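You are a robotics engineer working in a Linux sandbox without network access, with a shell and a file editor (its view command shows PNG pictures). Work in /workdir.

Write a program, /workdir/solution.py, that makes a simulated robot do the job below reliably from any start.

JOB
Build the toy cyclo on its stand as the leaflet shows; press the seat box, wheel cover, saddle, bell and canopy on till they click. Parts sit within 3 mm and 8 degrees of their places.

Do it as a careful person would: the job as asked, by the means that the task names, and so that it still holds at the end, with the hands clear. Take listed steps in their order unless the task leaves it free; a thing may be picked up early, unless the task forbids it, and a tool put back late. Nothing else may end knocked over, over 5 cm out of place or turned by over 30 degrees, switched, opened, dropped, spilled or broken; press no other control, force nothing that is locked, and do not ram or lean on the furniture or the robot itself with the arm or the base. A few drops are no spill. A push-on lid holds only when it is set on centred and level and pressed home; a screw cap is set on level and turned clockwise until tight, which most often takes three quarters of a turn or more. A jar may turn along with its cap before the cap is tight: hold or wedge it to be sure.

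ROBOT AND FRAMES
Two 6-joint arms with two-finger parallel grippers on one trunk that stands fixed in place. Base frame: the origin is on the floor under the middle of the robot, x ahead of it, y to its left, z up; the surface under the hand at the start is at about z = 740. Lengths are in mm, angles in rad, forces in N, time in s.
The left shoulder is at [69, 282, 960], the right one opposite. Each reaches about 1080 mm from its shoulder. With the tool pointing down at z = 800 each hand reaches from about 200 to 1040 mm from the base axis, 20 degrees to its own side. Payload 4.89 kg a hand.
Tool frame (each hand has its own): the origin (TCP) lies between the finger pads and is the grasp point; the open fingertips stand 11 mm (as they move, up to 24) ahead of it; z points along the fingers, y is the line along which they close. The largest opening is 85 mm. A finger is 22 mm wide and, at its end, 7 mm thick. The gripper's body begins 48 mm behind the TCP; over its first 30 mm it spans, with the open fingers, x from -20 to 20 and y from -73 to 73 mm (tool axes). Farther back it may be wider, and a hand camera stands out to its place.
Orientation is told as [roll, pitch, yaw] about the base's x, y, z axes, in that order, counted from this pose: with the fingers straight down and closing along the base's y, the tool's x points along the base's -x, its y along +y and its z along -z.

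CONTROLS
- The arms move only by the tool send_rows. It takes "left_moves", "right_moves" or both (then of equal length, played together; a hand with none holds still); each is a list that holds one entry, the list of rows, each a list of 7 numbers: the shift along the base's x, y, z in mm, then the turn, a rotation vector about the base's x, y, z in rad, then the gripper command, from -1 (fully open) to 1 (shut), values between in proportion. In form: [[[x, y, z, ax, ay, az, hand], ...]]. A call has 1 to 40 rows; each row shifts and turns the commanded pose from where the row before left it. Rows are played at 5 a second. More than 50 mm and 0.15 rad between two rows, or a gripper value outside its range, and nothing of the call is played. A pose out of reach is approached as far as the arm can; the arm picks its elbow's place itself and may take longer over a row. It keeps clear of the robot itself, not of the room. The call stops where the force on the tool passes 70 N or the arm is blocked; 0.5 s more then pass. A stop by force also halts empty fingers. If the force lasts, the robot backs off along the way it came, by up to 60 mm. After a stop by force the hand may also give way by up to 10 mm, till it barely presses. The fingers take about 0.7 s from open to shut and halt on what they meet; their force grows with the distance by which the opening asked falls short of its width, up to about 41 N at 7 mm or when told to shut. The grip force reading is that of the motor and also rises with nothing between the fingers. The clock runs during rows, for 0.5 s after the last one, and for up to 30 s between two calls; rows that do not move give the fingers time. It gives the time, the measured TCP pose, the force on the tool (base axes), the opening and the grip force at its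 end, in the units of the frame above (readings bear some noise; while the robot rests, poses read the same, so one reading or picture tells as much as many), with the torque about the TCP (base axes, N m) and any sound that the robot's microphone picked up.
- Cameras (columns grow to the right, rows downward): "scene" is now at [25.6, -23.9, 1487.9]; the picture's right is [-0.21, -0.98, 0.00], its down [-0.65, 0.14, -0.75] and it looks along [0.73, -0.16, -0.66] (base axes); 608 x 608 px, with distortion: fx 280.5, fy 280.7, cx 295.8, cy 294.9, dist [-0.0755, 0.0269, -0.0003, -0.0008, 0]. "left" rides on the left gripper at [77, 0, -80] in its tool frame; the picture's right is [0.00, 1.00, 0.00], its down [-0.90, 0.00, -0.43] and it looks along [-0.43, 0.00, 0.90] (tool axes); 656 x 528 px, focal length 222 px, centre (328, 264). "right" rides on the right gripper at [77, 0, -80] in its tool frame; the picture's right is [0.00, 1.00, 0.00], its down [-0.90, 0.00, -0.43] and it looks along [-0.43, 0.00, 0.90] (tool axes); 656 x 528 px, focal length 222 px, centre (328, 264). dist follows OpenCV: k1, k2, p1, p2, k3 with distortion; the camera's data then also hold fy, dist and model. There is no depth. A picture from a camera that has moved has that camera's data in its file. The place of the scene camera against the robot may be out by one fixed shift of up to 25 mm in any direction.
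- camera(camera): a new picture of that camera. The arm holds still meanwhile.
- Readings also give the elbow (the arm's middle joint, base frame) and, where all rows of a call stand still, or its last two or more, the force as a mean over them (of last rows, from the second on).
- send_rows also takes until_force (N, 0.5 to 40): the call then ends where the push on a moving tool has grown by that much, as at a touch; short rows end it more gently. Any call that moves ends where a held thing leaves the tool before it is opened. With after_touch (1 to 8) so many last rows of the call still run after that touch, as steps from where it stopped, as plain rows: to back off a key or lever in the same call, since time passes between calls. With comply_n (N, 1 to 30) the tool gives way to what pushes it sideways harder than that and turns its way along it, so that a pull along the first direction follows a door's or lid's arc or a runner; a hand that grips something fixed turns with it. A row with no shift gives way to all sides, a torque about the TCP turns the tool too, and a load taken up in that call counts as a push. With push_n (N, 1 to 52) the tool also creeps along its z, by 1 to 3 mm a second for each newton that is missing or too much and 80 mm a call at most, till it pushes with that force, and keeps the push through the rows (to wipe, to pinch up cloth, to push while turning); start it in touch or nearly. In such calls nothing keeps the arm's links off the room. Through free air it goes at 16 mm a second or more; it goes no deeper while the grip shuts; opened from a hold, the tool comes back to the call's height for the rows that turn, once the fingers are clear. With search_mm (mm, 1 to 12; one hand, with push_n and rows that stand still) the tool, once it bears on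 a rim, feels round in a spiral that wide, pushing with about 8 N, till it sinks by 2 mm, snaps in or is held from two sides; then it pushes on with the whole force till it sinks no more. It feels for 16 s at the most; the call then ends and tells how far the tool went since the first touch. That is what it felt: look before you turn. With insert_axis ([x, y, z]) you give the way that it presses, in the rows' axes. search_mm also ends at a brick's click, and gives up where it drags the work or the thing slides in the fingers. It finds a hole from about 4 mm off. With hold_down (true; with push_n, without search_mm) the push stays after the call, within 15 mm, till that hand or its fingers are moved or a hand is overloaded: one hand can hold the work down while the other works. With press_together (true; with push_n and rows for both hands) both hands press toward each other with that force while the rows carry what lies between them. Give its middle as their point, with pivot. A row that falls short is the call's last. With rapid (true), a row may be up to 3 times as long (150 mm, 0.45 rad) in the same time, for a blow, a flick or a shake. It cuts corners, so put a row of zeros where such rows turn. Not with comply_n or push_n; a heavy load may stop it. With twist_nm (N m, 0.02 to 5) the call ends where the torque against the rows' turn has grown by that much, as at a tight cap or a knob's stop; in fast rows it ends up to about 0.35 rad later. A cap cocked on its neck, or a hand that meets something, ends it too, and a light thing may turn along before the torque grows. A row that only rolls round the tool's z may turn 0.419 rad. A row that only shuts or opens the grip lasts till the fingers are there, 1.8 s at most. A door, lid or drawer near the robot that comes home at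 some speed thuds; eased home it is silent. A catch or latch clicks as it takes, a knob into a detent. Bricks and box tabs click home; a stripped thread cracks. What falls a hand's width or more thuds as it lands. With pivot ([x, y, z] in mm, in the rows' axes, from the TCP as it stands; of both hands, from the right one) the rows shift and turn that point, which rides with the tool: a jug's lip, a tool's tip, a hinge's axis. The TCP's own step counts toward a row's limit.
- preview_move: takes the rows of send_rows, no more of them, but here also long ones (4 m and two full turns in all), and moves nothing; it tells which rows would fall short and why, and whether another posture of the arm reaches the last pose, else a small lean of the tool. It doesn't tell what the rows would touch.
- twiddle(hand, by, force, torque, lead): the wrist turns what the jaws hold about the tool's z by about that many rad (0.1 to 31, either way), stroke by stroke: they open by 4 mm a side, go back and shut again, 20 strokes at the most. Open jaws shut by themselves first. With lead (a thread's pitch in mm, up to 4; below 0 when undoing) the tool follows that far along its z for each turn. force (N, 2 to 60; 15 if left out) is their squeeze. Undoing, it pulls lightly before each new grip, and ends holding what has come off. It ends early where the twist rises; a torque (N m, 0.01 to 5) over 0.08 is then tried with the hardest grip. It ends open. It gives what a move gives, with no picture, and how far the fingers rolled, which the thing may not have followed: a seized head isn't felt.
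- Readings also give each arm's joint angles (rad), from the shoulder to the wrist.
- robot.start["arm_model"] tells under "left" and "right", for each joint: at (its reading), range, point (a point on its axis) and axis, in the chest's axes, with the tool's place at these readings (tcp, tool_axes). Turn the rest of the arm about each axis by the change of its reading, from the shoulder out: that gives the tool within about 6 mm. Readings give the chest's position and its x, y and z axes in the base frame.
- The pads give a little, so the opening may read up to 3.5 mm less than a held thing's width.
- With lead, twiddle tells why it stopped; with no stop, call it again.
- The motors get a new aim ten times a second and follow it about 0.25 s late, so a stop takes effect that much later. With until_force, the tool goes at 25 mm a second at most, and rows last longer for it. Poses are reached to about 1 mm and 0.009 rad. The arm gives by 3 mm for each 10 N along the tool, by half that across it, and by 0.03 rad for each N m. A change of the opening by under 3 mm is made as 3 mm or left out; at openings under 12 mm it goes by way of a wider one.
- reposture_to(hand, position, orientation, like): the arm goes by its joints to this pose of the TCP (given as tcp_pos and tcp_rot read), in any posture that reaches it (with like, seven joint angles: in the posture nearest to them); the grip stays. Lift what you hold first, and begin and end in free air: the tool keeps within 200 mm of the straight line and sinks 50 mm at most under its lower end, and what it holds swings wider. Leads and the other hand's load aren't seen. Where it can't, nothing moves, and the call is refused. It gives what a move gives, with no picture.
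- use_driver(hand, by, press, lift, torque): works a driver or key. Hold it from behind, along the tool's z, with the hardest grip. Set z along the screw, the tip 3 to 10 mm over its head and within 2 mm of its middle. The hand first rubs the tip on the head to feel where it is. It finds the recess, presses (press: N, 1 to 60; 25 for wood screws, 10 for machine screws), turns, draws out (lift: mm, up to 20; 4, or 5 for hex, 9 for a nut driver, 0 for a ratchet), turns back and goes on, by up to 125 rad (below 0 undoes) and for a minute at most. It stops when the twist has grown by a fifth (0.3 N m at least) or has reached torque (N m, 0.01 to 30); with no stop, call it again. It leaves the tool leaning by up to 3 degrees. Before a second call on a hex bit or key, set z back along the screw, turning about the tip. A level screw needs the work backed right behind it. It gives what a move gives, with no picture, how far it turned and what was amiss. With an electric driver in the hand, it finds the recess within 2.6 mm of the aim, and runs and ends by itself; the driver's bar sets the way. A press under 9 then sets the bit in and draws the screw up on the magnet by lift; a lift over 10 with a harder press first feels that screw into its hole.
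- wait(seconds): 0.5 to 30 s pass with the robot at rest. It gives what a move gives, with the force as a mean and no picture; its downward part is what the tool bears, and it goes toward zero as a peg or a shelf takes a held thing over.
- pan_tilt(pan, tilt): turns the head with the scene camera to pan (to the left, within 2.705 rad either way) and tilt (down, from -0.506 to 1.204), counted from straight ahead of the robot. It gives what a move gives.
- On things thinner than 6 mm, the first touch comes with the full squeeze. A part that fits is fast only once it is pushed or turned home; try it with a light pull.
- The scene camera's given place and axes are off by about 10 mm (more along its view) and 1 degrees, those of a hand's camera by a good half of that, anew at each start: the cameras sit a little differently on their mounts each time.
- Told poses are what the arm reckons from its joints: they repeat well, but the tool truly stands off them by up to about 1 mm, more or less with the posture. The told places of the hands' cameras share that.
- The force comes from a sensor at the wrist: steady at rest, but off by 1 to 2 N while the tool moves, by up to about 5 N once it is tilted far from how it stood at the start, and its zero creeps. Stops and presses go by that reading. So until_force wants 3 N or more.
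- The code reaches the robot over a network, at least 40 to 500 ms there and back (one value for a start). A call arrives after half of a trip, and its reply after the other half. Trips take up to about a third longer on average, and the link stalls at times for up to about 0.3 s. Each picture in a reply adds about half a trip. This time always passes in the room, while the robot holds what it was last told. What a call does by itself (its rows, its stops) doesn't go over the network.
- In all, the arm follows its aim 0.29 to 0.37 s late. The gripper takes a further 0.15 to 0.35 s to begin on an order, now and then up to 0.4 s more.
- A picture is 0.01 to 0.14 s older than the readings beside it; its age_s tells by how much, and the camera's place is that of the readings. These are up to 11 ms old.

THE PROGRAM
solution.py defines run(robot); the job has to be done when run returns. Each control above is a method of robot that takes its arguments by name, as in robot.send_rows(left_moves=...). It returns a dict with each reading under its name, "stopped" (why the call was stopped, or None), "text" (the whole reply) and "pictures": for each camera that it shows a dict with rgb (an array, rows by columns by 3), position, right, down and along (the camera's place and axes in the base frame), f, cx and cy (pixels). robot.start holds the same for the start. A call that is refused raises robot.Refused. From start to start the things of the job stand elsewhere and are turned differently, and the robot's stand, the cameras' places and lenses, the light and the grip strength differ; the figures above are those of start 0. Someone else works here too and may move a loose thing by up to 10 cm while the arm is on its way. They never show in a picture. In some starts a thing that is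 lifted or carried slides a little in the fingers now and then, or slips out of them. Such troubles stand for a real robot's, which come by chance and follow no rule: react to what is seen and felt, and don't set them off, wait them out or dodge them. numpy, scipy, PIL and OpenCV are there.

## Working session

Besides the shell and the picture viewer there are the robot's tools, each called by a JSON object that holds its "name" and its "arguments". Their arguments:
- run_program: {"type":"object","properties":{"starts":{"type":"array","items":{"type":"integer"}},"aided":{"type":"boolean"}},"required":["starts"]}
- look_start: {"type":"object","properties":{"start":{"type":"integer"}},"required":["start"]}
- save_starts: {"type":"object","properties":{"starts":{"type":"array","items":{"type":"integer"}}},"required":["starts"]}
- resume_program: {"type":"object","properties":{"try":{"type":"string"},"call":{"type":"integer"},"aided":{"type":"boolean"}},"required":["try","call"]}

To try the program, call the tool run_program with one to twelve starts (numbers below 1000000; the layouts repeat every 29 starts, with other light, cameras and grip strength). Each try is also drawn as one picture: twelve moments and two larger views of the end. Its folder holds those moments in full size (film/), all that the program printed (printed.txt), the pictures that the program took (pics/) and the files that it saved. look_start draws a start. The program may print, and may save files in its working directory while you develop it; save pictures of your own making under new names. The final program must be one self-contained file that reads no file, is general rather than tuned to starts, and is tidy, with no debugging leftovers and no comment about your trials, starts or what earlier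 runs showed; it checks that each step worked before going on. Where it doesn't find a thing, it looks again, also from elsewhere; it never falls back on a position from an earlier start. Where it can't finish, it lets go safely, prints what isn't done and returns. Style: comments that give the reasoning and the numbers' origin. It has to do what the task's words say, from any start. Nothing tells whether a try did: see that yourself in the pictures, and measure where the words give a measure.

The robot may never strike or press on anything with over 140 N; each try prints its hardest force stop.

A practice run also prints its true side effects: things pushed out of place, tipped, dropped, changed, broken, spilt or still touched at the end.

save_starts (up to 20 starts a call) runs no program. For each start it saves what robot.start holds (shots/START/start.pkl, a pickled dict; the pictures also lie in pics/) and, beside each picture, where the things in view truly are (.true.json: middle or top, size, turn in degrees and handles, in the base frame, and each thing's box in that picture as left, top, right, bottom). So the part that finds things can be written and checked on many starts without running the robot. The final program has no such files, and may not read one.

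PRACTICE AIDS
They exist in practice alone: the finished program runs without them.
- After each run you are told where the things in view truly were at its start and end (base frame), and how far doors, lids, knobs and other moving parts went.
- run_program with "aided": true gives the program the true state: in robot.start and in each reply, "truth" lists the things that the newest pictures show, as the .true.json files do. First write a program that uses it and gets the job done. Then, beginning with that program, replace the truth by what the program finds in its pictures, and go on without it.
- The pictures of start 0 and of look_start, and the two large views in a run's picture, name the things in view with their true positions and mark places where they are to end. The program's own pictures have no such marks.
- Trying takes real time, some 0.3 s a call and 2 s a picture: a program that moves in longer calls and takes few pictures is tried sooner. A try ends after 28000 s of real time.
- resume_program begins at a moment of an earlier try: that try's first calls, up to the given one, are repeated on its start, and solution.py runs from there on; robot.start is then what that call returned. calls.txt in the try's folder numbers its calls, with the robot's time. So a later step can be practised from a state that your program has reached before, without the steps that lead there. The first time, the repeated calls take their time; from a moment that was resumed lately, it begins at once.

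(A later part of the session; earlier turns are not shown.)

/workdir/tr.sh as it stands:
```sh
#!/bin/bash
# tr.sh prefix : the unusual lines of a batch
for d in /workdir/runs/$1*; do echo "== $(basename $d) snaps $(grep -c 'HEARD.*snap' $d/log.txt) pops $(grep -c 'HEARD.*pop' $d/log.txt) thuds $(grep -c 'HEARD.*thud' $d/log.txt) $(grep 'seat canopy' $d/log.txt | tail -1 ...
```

{"name": "run_program", "arguments": {"starts": [141,142,143,144,145,146,147,148], "aided": false}}

```text
start 141: the program ran to its end; ended at 977 s after 432 calls; force stops 0; side effects: none; picture: runs/052_start141/film.png
truly, at the start (base frame, mm): cyclo frame middle [714.0, 210.0, 753.0], turned -167.0 degrees; front wheel pair middle [865.0, 374.0, 786.0], turned -90.0 degrees; pedal crank middle [675.0, 376.0, 786.0], turned -90.0 degrees; single wheel middle [760.0, 376.0, 786.0], turned -90.0 degrees; footrest middle [925.0, 65.0, 760.0], turned 8.0 degrees; handlebar middle [904.0, -286.0, 784.0], turned -112.0 degrees; seat pad middle [810.0, -439.0, 748.0], turned 43.0 degrees; backrest middle [935.0, -159.0, 784.0], turned 136.0 degrees; seat box middle [841.0, -132.0, 759.0], turned 93.0 degrees; wheel cover middle [619.0, -180.0, 761.0], turned -45.0 degrees; saddle middle [529.0, -59.0, 753.0], turned 66.0 degrees; bell middle [813.0, -212.0, 748.0], turned 135.0 degrees; canopy middle [549.0, 57.0, 749.0], turned 87.0 degrees
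truly, at the end (base frame, mm): cyclo frame middle [720.0, 5.0, 797.0], turned -90.0 degrees; front wheel pair middle [721.0, 82.0, 795.0], turned -90.0 degrees; pedal crank middle [720.0, -23.0, 795.0], turned -90.0 degrees; single wheel middle [719.0, -113.0, 795.0], turned -90.0 degrees; footrest middle [721.0, 143.0, 820.0], turned -90.0 degrees; handlebar middle [720.0, 20.0, 844.0], turned 89.0 degrees; seat pad middle [720.0, 88.0, 837.0], turned 0.0 degrees; backrest middle [720.0, 56.0, 873.0], turned -91.0 degrees; seat box middle [720.0, 80.0, 819.0], turned -90.0 degrees; wheel cover middle [719.0, -113.0, 821.0], turned 90.0 degrees; saddle middle [720.0, -21.0, 834.0], turned -91.0 degrees; bell middle [720.0, 20.0, 888.0], turned 147.0 degrees; canopy middle [721.0, 88.0, 917.0], turned -91.0 degrees
wheel cover: the fingers closed to 0 mm, not 47, on the wheel cover
seat pad: row 8 (right hand): SLIP
seat pad: row 1 (right hand): SLIP
The cyclo is built.
calls 432 sim 977s real 941s off: []

start 142: the program ran to its end; ended at 881 s after 363 calls; force stops 0; side effects: none; picture: runs/052_start142/film.png
truly, at the start (base frame, mm): cyclo frame middle [641.0, 241.0, 753.0], turned -9.0 degrees; front wheel pair middle [765.0, 374.0, 786.0], turned -90.0 degrees; pedal crank middle [575.0, 376.0, 786.0], turned -90.0 degrees; single wheel middle [660.0, 376.0, 786.0], turned -90.0 degrees; footrest middle [838.0, 5.0, 760.0], turned -75.0 degrees; handlebar middle [803.0, -299.0, 784.0], turned -105.0 degrees; seat pad middle [768.0, -109.0, 748.0], turned 42.0 degrees; backrest middle [624.0, -288.0, 784.0], turned 167.0 degrees; seat box middle [431.0, -273.0, 759.0], turned 107.0 degrees; wheel cover middle [580.0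, -404.0, 761.0], turned -52.0 degrees; saddle middle [710.0, -257.0, 753.0], turned 161.0 degrees; bell middle [427.0, -183.0, 748.0], turned 172.0 degrees; canopy middle [756.0, 89.0, 749.0], turned -9.0 degrees
truly, at the end (base frame, mm): cyclo frame middle [620.0, 5.0, 797.0], turned -90.0 degrees; front wheel pair middle [621.0, 81.0, 795.0], turned -90.0 degrees; pedal crank middle [620.0, -24.0, 795.0], turned -90.0 degrees; single wheel middle [619.0, -114.0, 795.0], turned -90.0 degrees; footrest middle [620.0, 143.0, 820.0], turned -90.0 degrees; handlebar middle [620.0, 20.0, 844.0], turned 90.0 degrees; seat pad middle [620.0, 87.0, 837.0], turned 179.0 degrees; backrest middle [620.0, 55.0, 873.0], turned -92.0 degrees; seat box middle [620.0, 80.0, 819.0], turned -90.0 degrees; wheel cover middle [619.0, -113.0, 821.0], turned -90.0 degrees; saddle middle [620.0, -21.0, 834.0], turned -91.0 degrees; bell middle [620.0, 20.0, 888.0], turned 117.0 degrees; canopy middle [621.0, 87.0, 918.0], turned -91.0 degrees
The cyclo is built.
calls 363 sim 881s real 854s off: []

start 143: the program ran to its end; ended at 910 s after 386 calls; force stops 0; side effects: none; picture: runs/052_start143/film.png
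truly, at the start (base frame, mm): cyclo frame middle [694.0, 205.0, 753.0], turned -3.0 degrees; front wheel pair middle [765.0, 324.0, 786.0], turned -90.0 degrees; pedal crank middle [575.0, 326.0, 786.0], turned -90.0 degrees; single wheel middle [660.0, 326.0, 786.0], turned -90.0 degrees; footrest middle [499.0, -117.0, 760.0], turned 22.0 degrees; handlebar middle [650.0, -335.0, 784.0], turned -116.0 degrees; seat pad middle [800.0, -158.0, 748.0], turned -102.0 degrees; backrest middle [429.0, -154.0, 784.0], turned -168.0 degrees; seat box middle [540.0, -425.0, 759.0], turned -143.0 degrees; wheel cover middle [844.0, -297.0, 761.0], turned -66.0 degrees; saddle middle [519.0, -233.0, 753.0], turned 86.0 degrees; bell middle [622.0, -279.0, 748.0], turned 108.0 degrees; canopy middle [469.0, 56.0, 749.0], turned -11.0 degrees
truly, at the end (base frame, mm): cyclo frame middle [620.0, -44.0, 797.0], turned -90.0 degrees; front wheel pair middle [620.0, 33.0, 795.0], turned -90.0 degrees; pedal crank middle [620.0, -72.0, 795.0], turned -90.0 degrees; single wheel middle [620.0, -162.0, 795.0], turned -90.0 degrees; footrest middle [620.0, 93.0, 820.0], turned -90.0 degrees; handlebar middle [620.0, -29.0, 844.0], turned 90.0 degrees; seat pad middle [620.0, 38.0, 837.0], turned 180.0 degrees; backrest middle [619.0, 6.0, 873.0], turned -91.0 degrees; seat box middle [620.0, 30.0, 819.0], turned -90.0 degrees; wheel cover middle [619.0, -163.0, 821.0], turned 90.0 degrees; saddle middle [620.0, -71.0, 834.0], turned -90.0 degrees; bell middle [620.0, -29.0, 888.0], turned 156.0 degrees; canopy middle [620.0, 37.0, 918.0], turned -92.0 degrees
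footrest: the footrest isn't where it was
The cyclo is built.
calls 386 sim 910s real 884s off: []

start 144: the program ran to its end; ended at 784 s after 358 calls; force stops 0; side effects: none; picture: runs/052_start144/film.png
truly, at the start (base frame, mm): cyclo frame middle [666.0, 153.0, 753.0], turned -2.0 degrees; front wheel pair middle [765.0, 324.0, 786.0], turned -90.0 degrees; pedal crank middle [575.0, 326.0, 786.0], turned -90.0 degrees; single wheel middle [660.0, 326.0, 786.0], turned -90.0 degrees; footrest middle [752.0, -210.0, 760.0], turned 163.0 degrees; handlebar middle [628.0, -394.0, 784.0], turned -95.0 degrees; seat pad middle [691.0, -499.0, 748.0], turned -88.0 degrees; backrest middle [827.0, -300.0, 784.0], turned -154.0 degrees; seat box middle [456.0, -95.0, 759.0], turned 65.0 degrees; wheel cover middle [588.0, -578.0, 761.0], turned -147.0 degrees; saddle middle [446.0, -260.0, 753.0], turned -175.0 degrees; bell middle [565.0, -243.0, 748.0], turned -64.0 degrees; canopy middle [790.0, -14.0, 749.0], turned 123.0 degrees
truly, at the end (base frame, mm): cyclo frame middle [620.0, -45.0, 797.0], turned -90.0 degrees; front wheel pair middle [621.0, 32.0, 795.0], turned -90.0 degrees; pedal crank middle [620.0, -74.0, 795.0], turned -90.0 degrees; single wheel middle [620.0, -164.0, 795.0], turned -90.0 degrees; footrest middle [620.0, 93.0, 820.0], turned -90.0 degrees; handlebar middle [620.0, -31.0, 844.0], turned -90.0 degrees; seat pad middle [620.0, 37.0, 837.0], turned 180.0 degrees; backrest middle [620.0, 5.0, 873.0], turned -91.0 degrees; seat box middle [620.0, 29.0, 819.0], turned -90.0 degrees; wheel cover middle [620.0, -163.0, 821.0], turned -90.0 degrees; saddle middle [620.0, -72.0, 834.0], turned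 -91.0 degrees; bell middle [620.0, -31.0, 888.0], turned -148.0 degrees; canopy middle [621.0, 37.0, 918.0], turned -91.0 degrees
The cyclo is built.
calls 358 sim 784s real 799s off: []

start 145: the program ran to its end; ended at 1093 s after 465 calls; force stops 0; side effects: none; picture: runs/052_start145/film.png
truly, at the start (base frame, mm): cyclo frame middle [610.0, 113.0, 753.0], turned 174.0 degrees; front wheel pair middle [815.0, 275.0, 786.0], turned -90.0 degrees; pedal crank middle [625.0, 276.0, 786.0], turned -90.0 degrees; single wheel middle [710.0, 276.0, 786.0], turned -90.0 degrees; footrest middle [802.0, -330.0, 760.0], turned 121.0 degrees; handlebar middle [753.0, -401.0, 784.0], turned -113.0 degrees; seat pad middle [805.0, -45.0, 748.0], turned -30.0 degrees; backrest middle [786.0, -209.0, 784.0], turned -107.0 degrees; seat box middle [879.0, -179.0, 759.0], turned 82.0 degrees; wheel cover middle [855.0, -503.0, 761.0], turned 166.0 degrees; saddle middle [722.0, -554.0, 753.0], turned 111.0 degrees; bell middle [630.0, -460.0, 748.0], turned 117.0 degrees; canopy middle [830.0, 73.0, 749.0], turned 20.0 degrees
truly, at the end (base frame, mm): cyclo frame middle [670.0, -94.0, 797.0], turned -90.0 degrees; front wheel pair middle [671.0, -19.0, 795.0], turned -90.0 degrees; pedal crank middle [670.0, -123.0, 795.0], turned -92.0 degrees; single wheel middle [670.0, -213.0, 795.0], turned -90.0 degrees; footrest middle [671.0, 43.0, 820.0], turned -90.0 degrees; handlebar middle [671.0, -80.0, 844.0], turned -90.0 degrees; seat pad middle [671.0, -12.0, 837.0], turned -91.0 degrees; backrest middle [670.0, -44.0, 873.0], turned -91.0 degrees; seat box middle [670.0, -20.0, 819.0], turned -90.0 degrees; wheel cover middle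 [670.0, -213.0, 821.0], turned -90.0 degrees; saddle middle [670.0, -121.0, 834.0], turned -90.0 degrees; bell middle [671.0, -80.0, 888.0], turned 17.0 degrees; canopy middle [671.0, -13.0, 918.0], turned -92.0 degrees
seat pad: row 1 (right hand): SLIP
seat pad: row 13 (right hand): SLIP
The cyclo is built.
calls 465 sim 1093s real 1067s off: []

start 146: the program ran to its end; ended at 855 s after 363 calls; force stops 0; side effects: none; picture: runs/052_start146/film.png
truly, at the start (base frame, mm): cyclo frame middle [593.0, 361.0, 753.0], turned -63.0 degrees; front wheel pair middle [865.0, 374.0, 786.0], turned -90.0 degrees; pedal crank middle [675.0, 376.0, 786.0], turned -90.0 degrees; single wheel middle [760.0, 376.0, 786.0], turned -90.0 degrees; footrest middle [788.0, -229.0, 760.0], turned -151.0 degrees; handlebar middle [765.0, -341.0, 784.0], turned -89.0 degrees; seat pad middle [831.0, -445.0, 748.0], turned -149.0 degrees; backrest middle [946.0, -349.0, 784.0], turned 0.0 degrees; seat box middle [687.0, -480.0, 759.0], turned 24.0 degrees; wheel cover middle [897.0, 18.0, 761.0], turned -20.0 degrees; saddle middle [574.0, -230.0, 753.0], turned 1.0 degrees; bell middle [684.0, -197.0, 748.0], turned 101.0 degrees; canopy middle [911.0, 199.0, 749.0], turned -93.0 degrees
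truly, at the end (base frame, mm): cyclo frame middle [720.0, 6.0, 797.0], turned -90.0 degrees; front wheel pair middle [721.0, 82.0, 795.0], turned -90.0 degrees; pedal crank middle [720.0, -23.0, 795.0], turned -90.0 degrees; single wheel middle [719.0, -113.0, 795.0], turned -91.0 degrees; footrest middle [720.0, 144.0, 820.0], turned -90.0 degrees; handlebar middle [720.0, 21.0, 844.0], turned -90.0 degrees; seat pad middle [720.0, 89.0, 836.0], turned 180.0 degrees; backrest middle [720.0, 56.0, 872.0], turned -91.0 degrees; seat box middle [720.0, 81.0, 819.0], turned -90.0 degrees; wheel cover middle [719.0, -113.0, 821.0], turned -90.0 degrees; saddle middle [720.0, -21.0, 834.0], turned -90.0 degrees; bell middle [720.0, 21.0, 888.0], turned -174.0 degrees; canopy middle [721.0, 88.0, 918.0], turned -91.0 degrees
The cyclo is built.
calls 363 sim 855s real 835s off: []

start 147: the program ran to its end; ended at 918 s after 365 calls; force stops 0; side effects: none; picture: runs/052_start147/film.png
truly, at the start (base frame, mm): cyclo frame middle [636.0, 250.0, 753.0], turned 160.0 degrees; front wheel pair middle [715.0, 424.0, 786.0], turned -90.0 degrees; pedal crank middle [525.0, 426.0, 786.0], turned -90.0 degrees; single wheel middle [610.0, 426.0, 786.0], turned -90.0 degrees; footrest middle [598.0, -207.0, 760.0], turned -82.0 degrees; handlebar middle [536.0, -268.0, 784.0], turned -103.0 degrees; seat pad middle [767.0, -204.0, 748.0], turned 173.0 degrees; backrest middle [679.0, -193.0, 784.0], turned 127.0 degrees; seat box middle [419.0, -15.0, 759.0], turned -161.0 degrees; wheel cover middle [446.0, -347.0, 761.0], turned -156.0 degrees; saddle middle [638.0, -408.0, 753.0], turned -30.0 degrees; bell middle [711.0, -298.0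, 748.0], turned 36.0 degrees; canopy middle [684.0, 39.0, 749.0], turned -84.0 degrees; leaflet middle [927.0, -11.0, 873.0], turned -95.0 degrees
truly, at the end (base frame, mm): cyclo frame middle [570.0, 56.0, 797.0], turned -90.0 degrees; front wheel pair middle [569.0, 132.0, 795.0], turned -90.0 degrees; pedal crank middle [569.0, 28.0, 795.0], turned -90.0 degrees; single wheel middle [569.0, -63.0, 795.0], turned -90.0 degrees; footrest middle [571.0, 194.0, 820.0], turned -90.0 degrees; handlebar middle [570.0, 71.0, 844.0], turned 90.0 degrees; seat pad middle [570.0, 139.0, 837.0], turned 89.0 degrees; backrest middle [570.0, 106.0, 873.0], turned -91.0 degrees; seat box middle [570.0, 130.0, 819.0], turned -90.0 degrees; wheel cover middle [569.0, -62.0, 821.0], turned 89.0 degrees; saddle middle [570.0, 29.0, 834.0], turned -91.0 degrees; bell middle [570.0, 71.0, 888.0], turned -37.0 degrees; canopy middle [570.0, 138.0, 918.0], turned -90.0 degrees
frame: the fingers closed to 0 mm, not 22, on the frame
The cyclo is built.
calls 365 sim 918s real 852s off: []

start 148: the program ran to its end; ended at 851 s after 357 calls; force stops 0; side effects: none; picture: runs/052_start148/film.png
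truly, at the start (base frame, mm): cyclo frame middle [488.0, 177.0, 753.0], turned -84.0 degrees; front wheel pair middle [765.0, 374.0, 786.0], turned -90.0 degrees; pedal crank middle [575.0, 376.0, 786.0], turned -90.0 degrees; single wheel middle [660.0, 376.0, 786.0], turned -90.0 degrees; footrest middle [892.0, -225.0, 760.0], turned -55.0 degrees; handlebar middle [667.0, -397.0, 784.0], turned -72.0 degrees; seat pad middle [913.0, -357.0, 748.0], turned 124.0 degrees; backrest middle [708.0, -313.0, 784.0], turned 136.0 degrees; seat box middle [738.0, -226.0, 759.0], turned 99.0 degrees; wheel cover middle [780.0, 40.0, 761.0], turned 30.0 degrees; saddle middle [570.0, -272.0, 753.0], turned -19.0 degrees; bell middle [828.0, -289.0, 748.0], turned 46.0 degrees; canopy middle [463.0, -45.0, 749.0], turned -35.0 degrees
truly, at the end (base frame, mm): cyclo frame middle [620.0, 5.0, 797.0], turned -90.0 degrees; front wheel pair middle [620.0, 81.0, 795.0], turned -90.0 degrees; pedal crank middle [620.0, -23.0, 795.0], turned -90.0 degrees; single wheel middle [620.0, -114.0, 795.0], turned -90.0 degrees; footrest middle [620.0, 142.0, 820.0], turned -90.0 degrees; handlebar middle [620.0, 20.0, 844.0], turned 90.0 degrees; seat pad middle [620.0, 88.0, 836.0], turned 0.0 degrees; backrest middle [620.0, 55.0, 872.0], turned -91.0 degrees; seat box middle [620.0, 79.0, 819.0], turned -90.0 degrees; wheel cover middle [620.0, -114.0, 821.0], turned -90.0 degrees; saddle middle [620.0, -22.0, 834.0], turned -90.0 degrees; bell middle [620.0, 20.0, 888.0], turned 127.0 degrees; canopy middle [621.0, 87.0, 918.0], turned -91.0 degrees
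The cyclo is built.
calls 357 sim 851s real 874s off: []
```

```bash
cd /workdir && ./tr.sh 052; grep -B1 -A2 "closed to" runs/052_*/log.txt | cut -c14-190; grep -A12 -m1 "seat pad: right" runs/052_start145/log.txt | cut -c1-170
```

```text
== 052_start141 snaps 6 pops 1 thuds 0 [-0.32  0.17 -0.16] [ 0.03 -0.48 -0.31] sup 0.96/314
== 052_start142 snaps 5 pops 0 thuds 0 [-0.21  0.39 -0.58] [-0.21  0.25 -0.09] sup 0.95/350
== 052_start143 snaps 5 pops 0 thuds 0 [-1.28  1.59 -1.64] [-1.    0.69  0.  ] sup 0.93/319
== 052_start144 snaps 5 pops 0 thuds 0 [-0.12  0.44 -0.29] [-0.51 -0.08 -0.22] sup 0.95/336
== 052_start145 snaps 5 pops 0 thuds 1 [-0.51  0.52 -0.75] [-0.32  0.14 -0.36] sup 0.96/342
== 052_start146 snaps 5 pops 0 thuds 0 [0.13 0.06 0.09] [-0.16  0.27 -0.28] sup 0.96/342
== 052_start147 snaps 5 pops 0 thuds 0 [-0.24 -0.09 -0.16] [-0.25  0.12  0.9 ] sup 0.94/332
== 052_start148 snaps 5 pops 0 thuds 0 [-0.01  0.13  0.  ] [-0.02  0.26 -0.15] sup 0.96/358
t141/log.txt-[130] wheel cover: right FINAL w=46.8 open 67/67 tilt 0/0 cost 1.3 at [ 619. -181.] (0.1s)
t141/log.txt:wheel cover: the fingers closed to 0 mm, not 47, on the wheel cover
t141/log.txt-   [152] find wheel cover (3 views, 3t, 4s) area 0.95 edges 0.81/346 [ 616.9 -274.1  739.9] [  0.2   0.2 -49.2] mid [ 617. -274.  761.] {}
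t141/log.txt-[152] wheel cover: right FINAL w=46.8 open 67/67 tilt 0/0 cost 1.0 at [ 617. -274.] (0.1s)

t147/log.txt-[28] frame: left FINAL w=21.8 open 29/42 tilt 0/0 cost 1.8 at [709. 224.] (0.5s)
t147/log.txt:frame: the fingers closed to 0 mm, not 22, on the frame
t147/log.txt-   [44] find frame (3 views, 6t, 5s) area 0.88 edges 0.73/1215 [762.7 272.7 740. ] [  0.   -0.  159.5] mid [691. 299. 753.] {}
t147/log.txt-[44] frame: left FINAL w=21.8 open 42/42 tilt 0/0 cost 1.4 at [763. 273.] (0.1s)
[237] seat pad: right FINAL w=49.6 open 70/64 tilt 0/0 cost 1.3 at [806. -45.] (0.1s)
   STOP 246 stopped in row 1 (right hand): the held thing left the tool; the commanded pose is now the measured  [805.9 -45.1 769.3] [  0.4  -0.1 -29.9]
seat pad: stopped in row 1 (right hand): the held thing left the tool; the commanded pose is now the measured one
   [255] find seat pad (3 views, 3t, 3s) area 0.96 edges 0.88/203 [812.2 -47.8 740.4] [ 0.1  0.5 60. ] mid [812. -48. 749.] {}
   [262] find seat pad (3 views, 3t, 3s) area 0.94 edges 0.81/305 [812.2 -48.  740.1] [  0.   -0.  -29.9] mid [812. -48. 749.] {}
[262] seat pad: right FINAL w=49.6 open 70/64 tilt 0/0 cost 1.3 at [812. -48.] (0.1s)
   HEARD 271 thud 
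   STOP 271 stopped in row 13 (right hand): the held thing left the tool; the commanded pose is now the measured [812.1 -48.  769. ] [  0.   -0.2 -30. ]
seat pad: stopped in row 13 (right hand): the held thing left the tool; the commanded pose is now the measured one
   [280] find seat pad (3 views, 3t, 4s) area 0.92 edges 0.74/185 [770.2 -57.5 762.7] [-179.   -12.7  144.7] mid [769. -57. 754.] {}
   [287] find seat pad (3 views, 3t, 6s) area 0.92 edges 0.83/225 [770.  -57.6 762.9] [178.7  13.  -35.4] mid [768. -57. 755.] {}
[287] seat pad: right via [496.7   0.  767.6] [180. -79.  -0.] w=49.6 open 70/70 tilt 36/57 cost 6.3 at [770. -58.] (12.8s)
   [310] find seat pad (3 views, 3t, 5s) area 0.97 edges 0.95/197 [509.3   0.2 764.5] [-179.    89.1    0.7] mid [501.   0. 764.] {}
```

{"name": "run_program", "arguments": {"starts": [149,150,151,152,153,154,155,156], "aided": false}}

```text
start 149: the program ran to its end; ended at 993 s after 445 calls; force stops 0; side effects: none; picture: runs/053_start149/film.png
truly, at the start (base frame, mm): cyclo frame middle [493.0, 109.0, 753.0], turned -149.0 degrees; front wheel pair middle [815.0, 324.0, 786.0], turned -90.0 degrees; pedal crank middle [625.0, 326.0, 786.0], turned -90.0 degrees; single wheel middle [710.0, 326.0, 786.0], turned -90.0 degrees; footrest middle [770.0, -107.0, 760.0], turned 155.0 degrees; handlebar middle [835.0, -316.0, 784.0], turned -88.0 degrees; seat pad middle [728.0, -295.0, 748.0], turned -130.0 degrees; backrest middle [619.0, -279.0, 784.0], turned 76.0 degrees; seat box middle [578.0, -420.0, 759.0], turned -125.0 degrees; wheel cover middle [540.0, -180.0, 761.0], turned 163.0 degrees; saddle middle [877.0, -151.0, 753.0], turned 31.0 degrees; bell middle [918.0,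 -234.0, 748.0], turned -41.0 degrees; canopy middle [785.0, 187.0, 749.0], turned -144.0 degrees
truly, at the end (base frame, mm): cyclo frame middle [670.0, -45.0, 797.0], turned -90.0 degrees; front wheel pair middle [671.0, 32.0, 795.0], turned -90.0 degrees; pedal crank middle [671.0, -73.0, 795.0], turned -90.0 degrees; single wheel middle [670.0, -163.0, 795.0], turned -90.0 degrees; footrest middle [670.0, 92.0, 820.0], turned -90.0 degrees; handlebar middle [670.0, -30.0, 844.0], turned -90.0 degrees; seat pad middle [671.0, 38.0, 837.0], turned 180.0 degrees; backrest middle [670.0, 5.0, 873.0], turned -92.0 degrees; seat box middle [670.0, 30.0, 819.0], turned -90.0 degrees; wheel cover middle [670.0, -163.0, 821.0], turned 90.0 degrees; saddle middle [670.0, -71.0, 834.0], turned -90.0 degrees; bell middle [670.0, -30.0, 888.0], turned -41.0 degrees; canopy middle [671.0, 37.0, 918.0], turned -92.0 degrees
frame: row 8 (left hand): SLIP
frame: row 5 (left hand): SLIP
seat box: row 13 (right hand): SLIP
saddle: row 9 (right hand): SLIP
The cyclo is built.
calls 445 sim 993s real 889s off: []

start 150: the program ran to its end; ended at 829 s after 371 calls; force stops 0; side effects: none; picture: runs/053_start150/film.png
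truly, at the start (base frame, mm): cyclo frame middle [461.0, 168.0, 753.0], turned 28.0 degrees; front wheel pair middle [715.0, 374.0, 786.0], turned -90.0 degrees; pedal crank middle [525.0, 376.0, 786.0], turned -90.0 degrees; single wheel middle [610.0, 376.0, 786.0], turned -90.0 degrees; footrest middle [716.0, 259.0, 760.0], turned -76.0 degrees; handlebar middle [544.0, -392.0, 784.0], turned -98.0 degrees; seat pad middle [872.0, -225.0, 748.0], turned 60.0 degrees; backrest middle [659.0, -207.0, 784.0], turned -113.0 degrees; seat box middle [348.0, -371.0, 759.0], turned 76.0 degrees; wheel cover middle [744.0, -83.0, 761.0], turned -164.0 degrees; saddle middle [790.0, -417.0, 753.0], turned -3.0 degrees; bell middle [433.0, -357.0, 748.0], turned -116.0 degrees; canopy middle [695.0, 25.0, 749.0], turned -101.0 degrees
truly, at the end (base frame, mm): cyclo frame middle [570.0, 5.0, 797.0], turned -90.0 degrees; front wheel pair middle [571.0, 82.0, 795.0], turned -90.0 degrees; pedal crank middle [570.0, -23.0, 795.0], turned -90.0 degrees; single wheel middle [570.0, -113.0, 795.0], turned -90.0 degrees; footrest middle [571.0, 142.0, 820.0], turned -90.0 degrees; handlebar middle [570.0, 20.0, 844.0], turned 90.0 degrees; seat pad middle [571.0, 88.0, 837.0], turned -90.0 degrees; backrest middle [571.0, 55.0, 873.0], turned -91.0 degrees; seat box middle [570.0, 80.0, 819.0], turned -90.0 degrees; wheel cover middle [570.0, -113.0, 821.0], turned -90.0 degrees; saddle middle [570.0, -21.0, 834.0], turned -90.0 degrees; bell middle [570.0, 20.0, 888.0], turned 102.0 degrees; canopy middle [571.0, 87.0, 918.0], turned -91.0 degrees
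seat pad: the fingers closed to 0 mm, not 50, on the seat pad
The cyclo is built.
calls 371 sim 829s real 733s off: []

start 151: the program ran to its end; ended at 869 s after 394 calls; force stops 0; side effects: none; picture: runs/053_start151/film.png
truly, at the start (base frame, mm): cyclo frame middle [631.0, 245.0, 753.0], turned -6.0 degrees; front wheel pair middle [765.0, 374.0, 786.0], turned -90.0 degrees; pedal crank middle [575.0, 376.0, 786.0], turned -90.0 degrees; single wheel middle [660.0, 376.0, 786.0], turned -90.0 degrees; footrest middle [655.0, -277.0, 760.0], turned -133.0 degrees; handlebar middle [625.0, -365.0, 784.0], turned -123.0 degrees; seat pad middle [831.0, -43.0, 748.0], turned 79.0 degrees; backrest middle [724.0, 38.0, 784.0], turned 39.0 degrees; seat box middle [666.0, -459.0, 759.0], turned 127.0 degrees; wheel cover middle [455.0, -377.0, 761.0], turned -133.0 degrees; saddle middle [840.0, -137.0, 753.0], turned 58.0 degrees; bell middle [795.0, -386.0, 748.0], turned -128.0 degrees; canopy middle [416.0, 3.0, 749.0], turned 69.0 degrees
truly, at the end (base frame, mm): cyclo frame middle [620.0, 5.0, 797.0], turned -90.0 degrees; front wheel pair middle [620.0, 82.0, 795.0], turned -91.0 degrees; pedal crank middle [620.0, -24.0, 795.0], turned -90.0 degrees; single wheel middle [619.0, -113.0, 795.0], turned -90.0 degrees; footrest middle [620.0, 143.0, 820.0], turned -90.0 degrees; handlebar middle [620.0, 20.0, 844.0], turned -91.0 degrees; seat pad middle [620.0, 88.0, 837.0], turned -91.0 degrees; backrest middle [620.0, 55.0, 873.0], turned -92.0 degrees; seat box middle [620.0, 80.0, 819.0], turned -90.0 degrees; wheel cover middle [619.0, -113.0, 821.0], turned -90.0 degrees; saddle middle [620.0, -21.0, 834.0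], turned -91.0 degrees; bell middle [620.0, 20.0, 888.0], turned -21.0 degrees; canopy middle [621.0, 87.0, 918.0], turned -92.0 degrees
handlebar: row 35 (right hand): SLIP
The cyclo is built.
calls 394 sim 869s real 756s off: []

start 152: the program ran to its end; ended at 921 s after 401 calls; force stops 0; side effects: none; picture: runs/053_start152/film.png
truly, at the start (base frame, mm): cyclo frame middle [941.0, 79.0, 753.0], turned -87.0 degrees; front wheel pair middle [865.0, 424.0, 786.0], turned -90.0 degrees; pedal crank middle [675.0, 426.0, 786.0], turned -90.0 degrees; single wheel middle [760.0, 426.0, 786.0], turned -90.0 degrees; footrest middle [549.0, -18.0, 760.0], turned -152.0 degrees; handlebar middle [911.0, -212.0, 784.0], turned -94.0 degrees; seat pad middle [847.0, 49.0, 748.0], turned -41.0 degrees; backrest middle [746.0, -245.0, 784.0], turned -121.0 degrees; seat box middle [840.0, -83.0, 759.0], turned 68.0 degrees; wheel cover middle [673.0, -350.0, 761.0], turned -98.0 degrees; saddle middle [621.0, -143.0, 753.0], turned 144.0 degrees; bell middle [928.0, -302.0, 748.0], turned -126.0 degrees; canopy middle [590.0, 204.0, 749.0], turned -114.0 degrees
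truly, at the end (base frame, mm): cyclo frame middle [720.0, 55.0, 797.0], turned -90.0 degrees; front wheel pair middle [720.0, 132.0, 795.0], turned -91.0 degrees; pedal crank middle [720.0, 26.0, 795.0], turned -91.0 degrees; single wheel middle [719.0, -63.0, 795.0], turned -90.0 degrees; footrest middle [721.0, 192.0, 820.0], turned -90.0 degrees; handlebar middle [720.0, 70.0, 844.0], turned 90.0 degrees; seat pad middle [720.0, 137.0, 837.0], turned 180.0 degrees; backrest middle [720.0, 105.0, 873.0], turned -91.0 degrees; seat box middle [720.0, 130.0, 819.0], turned -90.0 degrees; wheel cover middle [719.0, -63.0, 821.0], turned -90.0 degrees; saddle middle [720.0, 29.0, 834.0], turned -90.0 degrees; bell middle [720.0, 70.0, 888.0], turned 10.0 degrees; canopy middle [721.0, 137.0, 918.0], turned -91.0 degrees
seat pad: row 6 (left hand): SLIP
The cyclo is built.
calls 401 sim 921s real 766s off: []

start 153: the program ran to its end; ended at 4364 s after 1729 calls; force stops 0; side effects: none; picture: runs/053_start153/film.png
truly, at the start (base frame, mm): cyclo frame middle [852.0, 159.0, 753.0], turned 7.0 degrees; front wheel pair middle [915.0, 274.0, 786.0], turned -90.0 degrees; pedal crank middle [725.0, 276.0, 786.0], turned -90.0 degrees; single wheel middle [810.0, 276.0, 786.0], turned -90.0 degrees; footrest middle [739.0, -458.0, 760.0], turned 9.0 degrees; handlebar middle [832.0, -450.0, 784.0], turned -127.0 degrees; seat pad middle [961.0, -123.0, 748.0], turned -32.0 degrees; backrest middle [721.0, -306.0, 784.0], turned 0.0 degrees; seat box middle [636.0, -249.0, 759.0], turned -6.0 degrees; wheel cover middle [789.0, -594.0, 761.0], turned -75.0 degrees; saddle middle [958.0, -326.0, 753.0], turned -83.0 degrees;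 bell middle [886.0, -242.0, 748.0], turned -151.0 degrees; canopy middle [950.0, -1.0, 749.0], turned 97.0 degrees
truly, at the end (base frame, mm): cyclo frame middle [770.0, -94.0, 797.0], turned -90.0 degrees; front wheel pair middle [771.0, -18.0, 795.0], turned -90.0 degrees; pedal crank middle [81.0, 158.0, 60.0], turned -82.0 degrees; single wheel middle [810.0, 276.0, 786.0], turned -90.0 degrees; footrest middle [739.0, -458.0, 760.0], turned 9.0 degrees; handlebar middle [832.0, -450.0, 784.0], turned -127.0 degrees; seat pad middle [961.0, -123.0, 748.0], turned -32.0 degrees; backrest middle [721.0, -306.0, 784.0], turned 0.0 degrees; seat box middle [636.0, -249.0, 759.0], turned -6.0 degrees; wheel cover middle [789.0, -594.0, 761.0], turned -75.0 degrees; saddle middle [958.0, -326.0, 753.0], turned -83.0 degrees; bell middle [886.0, -242.0, 748.0], turned -151.0 degrees; canopy middle [950.0, -1.0, 749.0], turned 97.0 degrees
pedal crank: row 13 (left hand): SLIP
pedal crank: the pedal crank isn't recognised in the fingers
pedal crank: the pedal crank isn't to be seen
pedal crank: the pedal crank isn't to be seen
pedal crank: the pedal crank isn't to be seen
pedal crank: the pedal crank isn't to be seen
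pedal crank: the pedal crank isn't to be seen
pedal crank: the pedal crank isn't to be seen
pedal crank: the pedal crank isn't to be seen
pedal crank: no grasp reaches the pedal crank
pedal crank: no grasp reaches the pedal crank
pedal crank: no grasp reaches the pedal crank
pedal crank: the pedal crank isn't to be seen
pedal crank: no grasp reaches the pedal crank
pedal crank: the pedal crank isn't to be seen
pedal crank: the pedal crank isn't to be seen
pedal crank: the pedal crank isn't to be seen
pedal crank: no grasp reaches the pedal crank
pedal crank: the pedal crank isn't to be seen
pedal crank: no grasp reaches the pedal crank
pedal crank: the pedal crank isn't to be seen
gave up on the pedal crank
Not done: pedal crank, single wheel, seat box, wheel cover, footrest, saddle, seat pad, handlebar, bell, backrest, canopy.
calls 1729 sim 4364s real 3614s off: []

start 154: the program ran to its end; ended at 879 s after 382 calls; force stops 0; side effects: none; picture: runs/053_start154/film.png
truly, at the start (base frame, mm): cyclo frame middle [540.0, 220.0, 753.0], turned 135.0 degrees; front wheel pair middle [815.0, 225.0, 786.0], turned -90.0 degrees; pedal crank middle [625.0, 226.0, 786.0], turned -90.0 degrees; single wheel middle [710.0, 226.0, 786.0], turned -90.0 degrees; footrest middle [771.0, -299.0, 760.0], turned -109.0 degrees; handlebar middle [618.0, -413.0, 784.0], turned -59.0 degrees; seat pad middle [817.0, -153.0, 748.0], turned 105.0 degrees; backrest middle [751.0, -418.0, 784.0], turned -135.0 degrees; seat box middle [484.0, -380.0, 759.0], turned 156.0 degrees; wheel cover middle [590.0, -518.0, 761.0], turned -173.0 degrees; saddle middle [835.0, -560.0, 753.0], turned 136.0 degrees; bell middle [746.0, -476.0, 748.0], turned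 -74.0 degrees; canopy middle [772.0, 106.0, 749.0], turned -117.0 degrees; leaflet middle [1004.0, -235.0, 873.0], turned -101.0 degrees
truly, at the end (base frame, mm): cyclo frame middle [670.0, -145.0, 797.0], turned -90.0 degrees; front wheel pair middle [671.0, -68.0, 795.0], turned -90.0 degrees; pedal crank middle [670.0, -173.0, 795.0], turned -90.0 degrees; single wheel middle [670.0, -264.0, 795.0], turned -91.0 degrees; footrest middle [670.0, -7.0, 820.0], turned -90.0 degrees; handlebar middle [670.0, -131.0, 844.0], turned -90.0 degrees; seat pad middle [670.0, -62.0, 837.0], turned 0.0 degrees; backrest middle [670.0, -95.0, 873.0], turned -91.0 degrees; seat box middle [670.0, -70.0, 819.0], turned -90.0 degrees; wheel cover middle [670.0, -263.0, 821.0], turned 90.0 degrees; saddle middle [670.0, -171.0, 834.0], turned -91.0 degrees; bell middle [670.0, -131.0, 888.0], turned -40.0 degrees; canopy middle [671.0, -63.0, 918.0], turned -91.0 degrees
saddle: row 4 (right hand): SLIP
saddle: row 37 (right hand): SLIP
The cyclo is built.
calls 382 sim 879s real 758s off: []

start 155: the program ran to its end; ended at 794 s after 347 calls; force stops 0; side effects: none; picture: runs/053_start155/film.png
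truly, at the start (base frame, mm): cyclo frame middle [570.0, 181.0, 753.0], turned -164.0 degrees; front wheel pair middle [865.0, 324.0, 786.0], turned -90.0 degrees; pedal crank middle [675.0, 326.0, 786.0], turned -90.0 degrees; single wheel middle [760.0, 326.0, 786.0], turned -90.0 degrees; footrest middle [908.0, -323.0, 760.0], turned 170.0 degrees; handlebar middle [726.0, -322.0, 784.0], turned -71.0 degrees; seat pad middle [897.0, 77.0, 748.0], turned -2.0 degrees; backrest middle [847.0, -45.0, 784.0], turned -55.0 degrees; seat box middle [942.0, -188.0, 759.0], turned -147.0 degrees; wheel cover middle [546.0, -82.0, 761.0], turned 79.0 degrees; saddle middle [630.0, -201.0, 753.0], turned -173.0 degrees; bell middle [653.0, -283.0, 748.0], turned -130.0 degrees; canopy middle [937.0, 174.0, 749.0], turned -112.0 degrees
truly, at the end (base frame, mm): cyclo frame middle [720.0, -45.0, 797.0], turned -90.0 degrees; front wheel pair middle [720.0, 32.0, 795.0], turned -90.0 degrees; pedal crank middle [720.0, -73.0, 795.0], turned -90.0 degrees; footrest middle [720.0, 92.0, 820.0], turned -90.0 degrees; handlebar middle [720.0, -30.0, 844.0], turned -90.0 degrees; seat pad middle [720.0, 38.0, 837.0], turned 90.0 degrees; backrest middle [720.0, 5.0, 873.0], turned -92.0 degrees; seat box middle [720.0, 30.0, 819.0], turned -90.0 degrees; wheel cover middle [720.0, -163.0, 821.0], turned 90.0 degrees; saddle middle [720.0, -71.0, 834.0], turned -90.0 degrees; bell middle [720.0, -30.0, 888.0], turned 131.0 degrees; canopy middle [721.0, 37.0, 918.0], turned -92.0 degrees
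The cyclo is built.
calls 347 sim 794s real 712s off: []

start 156: the program ran to its end; ended at 906 s after 411 calls; force stops 0; side effects: none; picture: runs/053_start156/film.png
truly, at the start (base frame, mm): cyclo frame middle [668.0, 25.0, 753.0], turned -123.0 degrees; front wheel pair middle [915.0, 225.0, 786.0], turned -90.0 degrees; pedal crank middle [725.0, 226.0, 786.0], turned -90.0 degrees; single wheel middle [810.0, 226.0, 786.0], turned -90.0 degrees; footrest middle [944.0, -22.0, 760.0], turned -26.0 degrees; handlebar middle [931.0, -516.0, 784.0], turned -95.0 degrees; seat pad middle [675.0, -307.0, 748.0], turned 87.0 degrees; backrest middle [978.0, -328.0, 784.0], turned 17.0 degrees; seat box middle [894.0, -399.0, 759.0], turned -49.0 degrees; wheel cover middle [901.0, -133.0, 761.0], turned -169.0 degrees; saddle middle [873.0, -674.0, 753.0], turned 84.0 degrees; bell middle [717.0, -576.0, 748.0], turned -137.0 degrees; canopy middle [966.0, 89.0, 749.0], turned -4.0 degrees
truly, at the end (base frame, mm): cyclo frame middle [770.0, -145.0, 797.0], turned -90.0 degrees; front wheel pair middle [769.0, -68.0, 795.0], turned -91.0 degrees; pedal crank middle [770.0, -173.0, 795.0], turned 90.0 degrees; single wheel middle [770.0, -263.0, 795.0], turned 90.0 degrees; footrest middle [770.0, -7.0, 820.0], turned -90.0 degrees; handlebar middle [770.0, -130.0, 844.0], turned 90.0 degrees; seat pad middle [770.0, -62.0, 837.0], turned 0.0 degrees; backrest middle [770.0, -94.0, 873.0], turned -91.0 degrees; seat box middle [770.0, -70.0, 819.0], turned -90.0 degrees; wheel cover middle [769.0, -263.0, 821.0], turned 90.0 degrees; saddle middle [770.0, -171.0, 834.0], turned -90.0 degrees; bell middle [770.0, -130.0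, 888.0], turned -96.0 degrees; canopy middle [771.0, -63.0, 918.0], turned -92.0 degrees
bell: the fingers closed to 0 mm, not 18, on the bell
The cyclo is built.
calls 411 sim 906s real 786s off: []
```

```bash
cd /workdir && ./tr.sh 053 | grep -v "pops 0"; sed -n 1,32p runs/053_start153/log.txt | cut -c1-210; awk '$1>=72 && $1<=116' runs/053_start153/track.txt
```

```text
   mounts ['[-0.4  4.1  4.5] [ 0.4 -0.5  0.1]', '[ 1.  -2.2  3.4] [-0.3 -0.2 -0.7]'] stand [770.3  22.9 740.4] [  0.1   0.  -90. ]
[28] frame: left FINAL w=21.8 open 42/42 tilt 0/0 cost 1.6 at [776. 151.] (0.3s)
[46] front wheel pair: left FINAL w=9.3 open 29/29 tilt 0/0 cost 1.0 at [916. 275.] (0.2s)
   [65] seat front wheel pair [-0.15  0.86 -1.23] [ 1.56 -0.08 -0.96] sup 0.59/350
[65] pedal crank: left FINAL w=36 open 56/56 tilt 0/0 cost 3.0 at [725. 277.] (2.3s)
   HEARD 75 thud 
   STOP 75 stopped in row 13 (left hand): the held thing left the tool; the commanded pose is now the measured  [725.  276.4 830.6] [  0.  -15.7 -89.7]
pedal crank: stopped in row 13 (left hand): the held thing left the tool; the commanded pose is now the measured one
   [84] find pedal crank (3 views, 5t, 5s) area 0.60 edges 0.70/295 [772.6 164.7 753.6] [  0.3 -14.5 -90. ] mid [773. 165. 754.] {}
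[84] pedal crank: left FINAL w=36 open 56/56 tilt 1/0 cost 3.1 at [773. 165.] (1.2s)
   [97] SLID [-22.06   1.54  31.14] [ -1.   -12.38  -0.03] shift [-0.88  0.15  0.47] sup 0.04/-38 0.04/-32 0.04/-37 0.02/-42 0.28/-4 0.19/-8 of 94
   [100] grip [0.04 0.05 0.  ] [-0.08 -0.01  0.12] shift [0.15 0.38 0.8 ] sup 0.07/-18 0.14/-14 0.12/-13 0.11/-19 0.36/-2 0.24/-8 of 55
pedal crank: the pedal crank isn't recognised in the fingers
   [110] find pedal crank (3 views, 5t, 3s) area 0.41 edges 0.27/36 [1079.6  -49.7  779.2] [-8.9 20.2 20. ] mid [1080.  -50.  779.] {}
   HEARD 111 thud, thud 
   [131] find pedal crank (8 views, 5t, 9s) area 0.22 edges 0.06/22 [780.2  30.5 750.9] [-59.5  49.5 165.6] mid [780.  30. 751.] {}
   [139] find pedal crank (3 views, 5t, 4s) area 0.44 edges 0.14/13 [1085.3  -40.1  785.2] [  41.   -42.7 -114.5] mid [1085.  -40.  785.] {}
   [160] find pedal crank (8 views, 5t, 10s) area 0.33 edges 0.26/23 [1079.3  -47.2  778.8] [ 89.6  79.5 110. ] mid [1079.  -47.  779.] {}
   [168] find pedal crank (3 views, 5t, 3s) area 0.48 edges 0.26/29 [1082.5  -45.9  780.2] [  10.8   26.6 -138.3] mid [1082.  -46.  780.] {}
   [189] find pedal crank (8 views, 5t, 11s) area -0.22 edges 0.39/13 [ 788.4 -598.2  754.2] [ 0.  -0.  36.8] mid [ 788. -598.  754.] {}
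   [197] find pedal crank (3 views, 5t, 4s) area 0.38 edges 0.21/11 [ 794.5 -603.1  753.8] [  0.  -33.3   6.1] mid [ 794. -603.  754.] {}
pedal crank: the pedal crank isn't to be seen
   [204] find pedal crank (3 views, 5t, 4s) area 0.94 edges 0.49/12 [ 759.1 -578.3  761.9] [-163.3   59.7  108.2] mid [ 759. -578.  762.] {}
   [225] find pedal crank (8 views, 5t, 8s) area 0.31 edges 0.24/30 [ 789.7 -593.3  753.5] [   5.7  -32.8 -143.5] mid [ 790. -593.  753.] {}
   [233] find pedal crank (3 views, 5t, 3s) area 0.32 edges 0.14/10 [ 792.4 -606.5  753.9] [ -1.1 -33.9  65.2] mid [ 792. -606.  754.] {}
   [254] find pedal crank (8 views, 5t, 7s) area 0.32 edges 0.17/22 [1081.4  -49.8  785.6] [129.6 -60.6  79.6] mid [1081.  -50.  786.] {}
   [262] find pedal crank (3 views, 5t, 3s) area 0.18 edges 0.14/38 [1078.5  -33.9  773.7] [-136.5  -33.9  124.7] mid [1079.  -34.  774.] {}
   [283] find pedal crank (8 views, 5t, 10s) area 0.40 edges 0.03/25 [777.4  28.6 748.4] [ 128.2  -42.3 -112.9] mid [777.  29. 748.] {}
   [291] find pedal crank (3 views, 5t, 5s) area 0.68 edges 0.00/0 [765.6 -17.2 758.7] [  87.3   63.9 -130.3] mid [766. -17. 759.] {}
pedal crank: the pedal crank isn't to be seen
   [299] find pedal crank (3 views, 5t, 5s) area 0.71 edges 0.32/11 [ 768.7 -589.4  753.7] [180.   12.6 123.7] mid [ 769. -589.  754.] {}
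   [320] find pedal crank (8 views, 5t, 8s) area 0.17 edges 0.02/26 [775.   30.9 758.6] [-179.2  -58.1   13.5] mid [775.  31. 759.] {}
72 left 0 0 -0.282 -0.873 0.528 725.9 277.0 816.5 0.2 -0.4 0.6 56.2
73 left 0 0 0.0 0.0 0.0 725.5 277.1 816.7 0.6 -0.5 0.8 36.0
74 left 0 0 0.0 0.0 44.0 725.0 276.9 860.8 0.6 -0.6 -0.2 36.0
75 left 1 0 45.248 -398.839 14.226 779.9 131.7 923.0 0.3 -0.4 0.8 0.0
76 left 0 0 0.0 0.0 0.0 779.9 131.7 922.6 0.2 -0.3 0.7 0.0
77 left 0 0 0.28 0.002 69.999 780.6 131.8 993.1 0.6 -0.8 -0.4 0.0
78 left 0 0 0.0 0.0 0.0 780.6 131.8 993.0 0.6 -0.8 -0.4 85.3
79 left 0 0 -7.617 -39.915 -43.0 772.9 92.6 949.4 0.0 -0.9 0.6 85.3
81 left 0 0 -33.119 38.703 0.6 739.4 131.6 950.2 0.9 -0.7 0.1 85.3
83 left 0 0 33.583 39.121 -0.2 773.7 170.1 950.4 0.1 -1.2 0.5 85.3
85 left 0 0 0.0 0.0 0.0 773.7 170.0 950.4 0.2 -1.1 0.4 56.5
86 left 0 0 -1.655 -5.528 -96.518 771.2 165.7 853.7 0.3 -0.6 0.6 56.5
88 left 0 0 0.818 -0.61 -19.654 771.9 165.8 834.8 0.8 -0.7 0.3 56.5
89 left 0 0 0.401 -0.709 -50.753 771.9 164.4 784.1 0.2 -1.4 0.6 56.5
91 left 0 0 0.0 0.0 0.0 771.9 164.4 783.9 0.3 -0.9 1.2 36.0
92 left 0 0 0.0 0.0 29.0 771.5 164.4 812.9 1.1 -0.9 0.0 36.0
93 left 0 0 -1.251 -286.943 62.104 770.7 -122.3 874.9 0.8 -1.3 0.4 36.0
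95 left 0 0 -0.046 -0.453 0.449 770.7 -123.5 875.4 0.3 -0.6 0.4 36.0
96 left 0 0 -0.046 0.747 -37.051 771.7 -123.1 838.7 7.2 -1.6 4.3 17.3
98 left 0 0 -1.798 -7.84 34.339 768.9 -130.2 872.5 0.0 -0.7 -0.4 6.5
99 left 0 0 1.002 -0.74 3.539 770.1 -130.8 876.2 0.1 -0.2 0.2 6.5
101 left 0 0 0.0 0.0 0.0 770.1 -130.8 876.3 0.1 -0.5 -0.1 6.5
102 left 0 0 -1.298 0.001 69.988 768.9 -131.2 946.2 0.4 -0.5 -0.4 6.5
103 left 0 0 -368.9 621.2 113.8 399.5 490.3 1060.0 0.9 -0.8 0.2 6.1
104 right 0 0 0.0 0.0 0.0 399.6 -490.0 1060.4 -0.2 -0.6 -0.2 85.3
105 right 0 0 362.914 328.704 -110.4 762.7 -161.2 949.6 -0.4 0.5 -0.2 85.3
107 right 0 0 -33.388 39.322 0.4 729.1 -122.0 950.6 0.1 -0.7 -0.5 85.3
109 right 0 0 33.414 39.54 -0.6 762.3 -82.5 949.5 -0.4 -0.4 0.0 85.3
111 left 0 0 0.0 0.0 0.0 400.0 490.1 1059.8 0.7 -0.6 0.1 85.3
112 right 0 0 -362.3 -407.5 110.5 400.4 -489.7 1060.1 -0.2 0.3 -0.3 85.3
113 right 0 0 0.0 0.0 0.0 400.4 -489.8 1060.0 0.0 0.2 -0.3 85.3
114 right 0 0 59.6 -0.2 0.0 460.5 -490.0 1060.1 -0.1 0.1 0.0 85.3
115 left 0 0 60.0 -0.1 0.2 460.0 490.1 1060.6 0.6 -1.2 0.0 85.3
116 left 0 0 60.0 -390.1 -0.6 519.7 99.9 1059.1 1.0 -0.3 0.0 85.3
```

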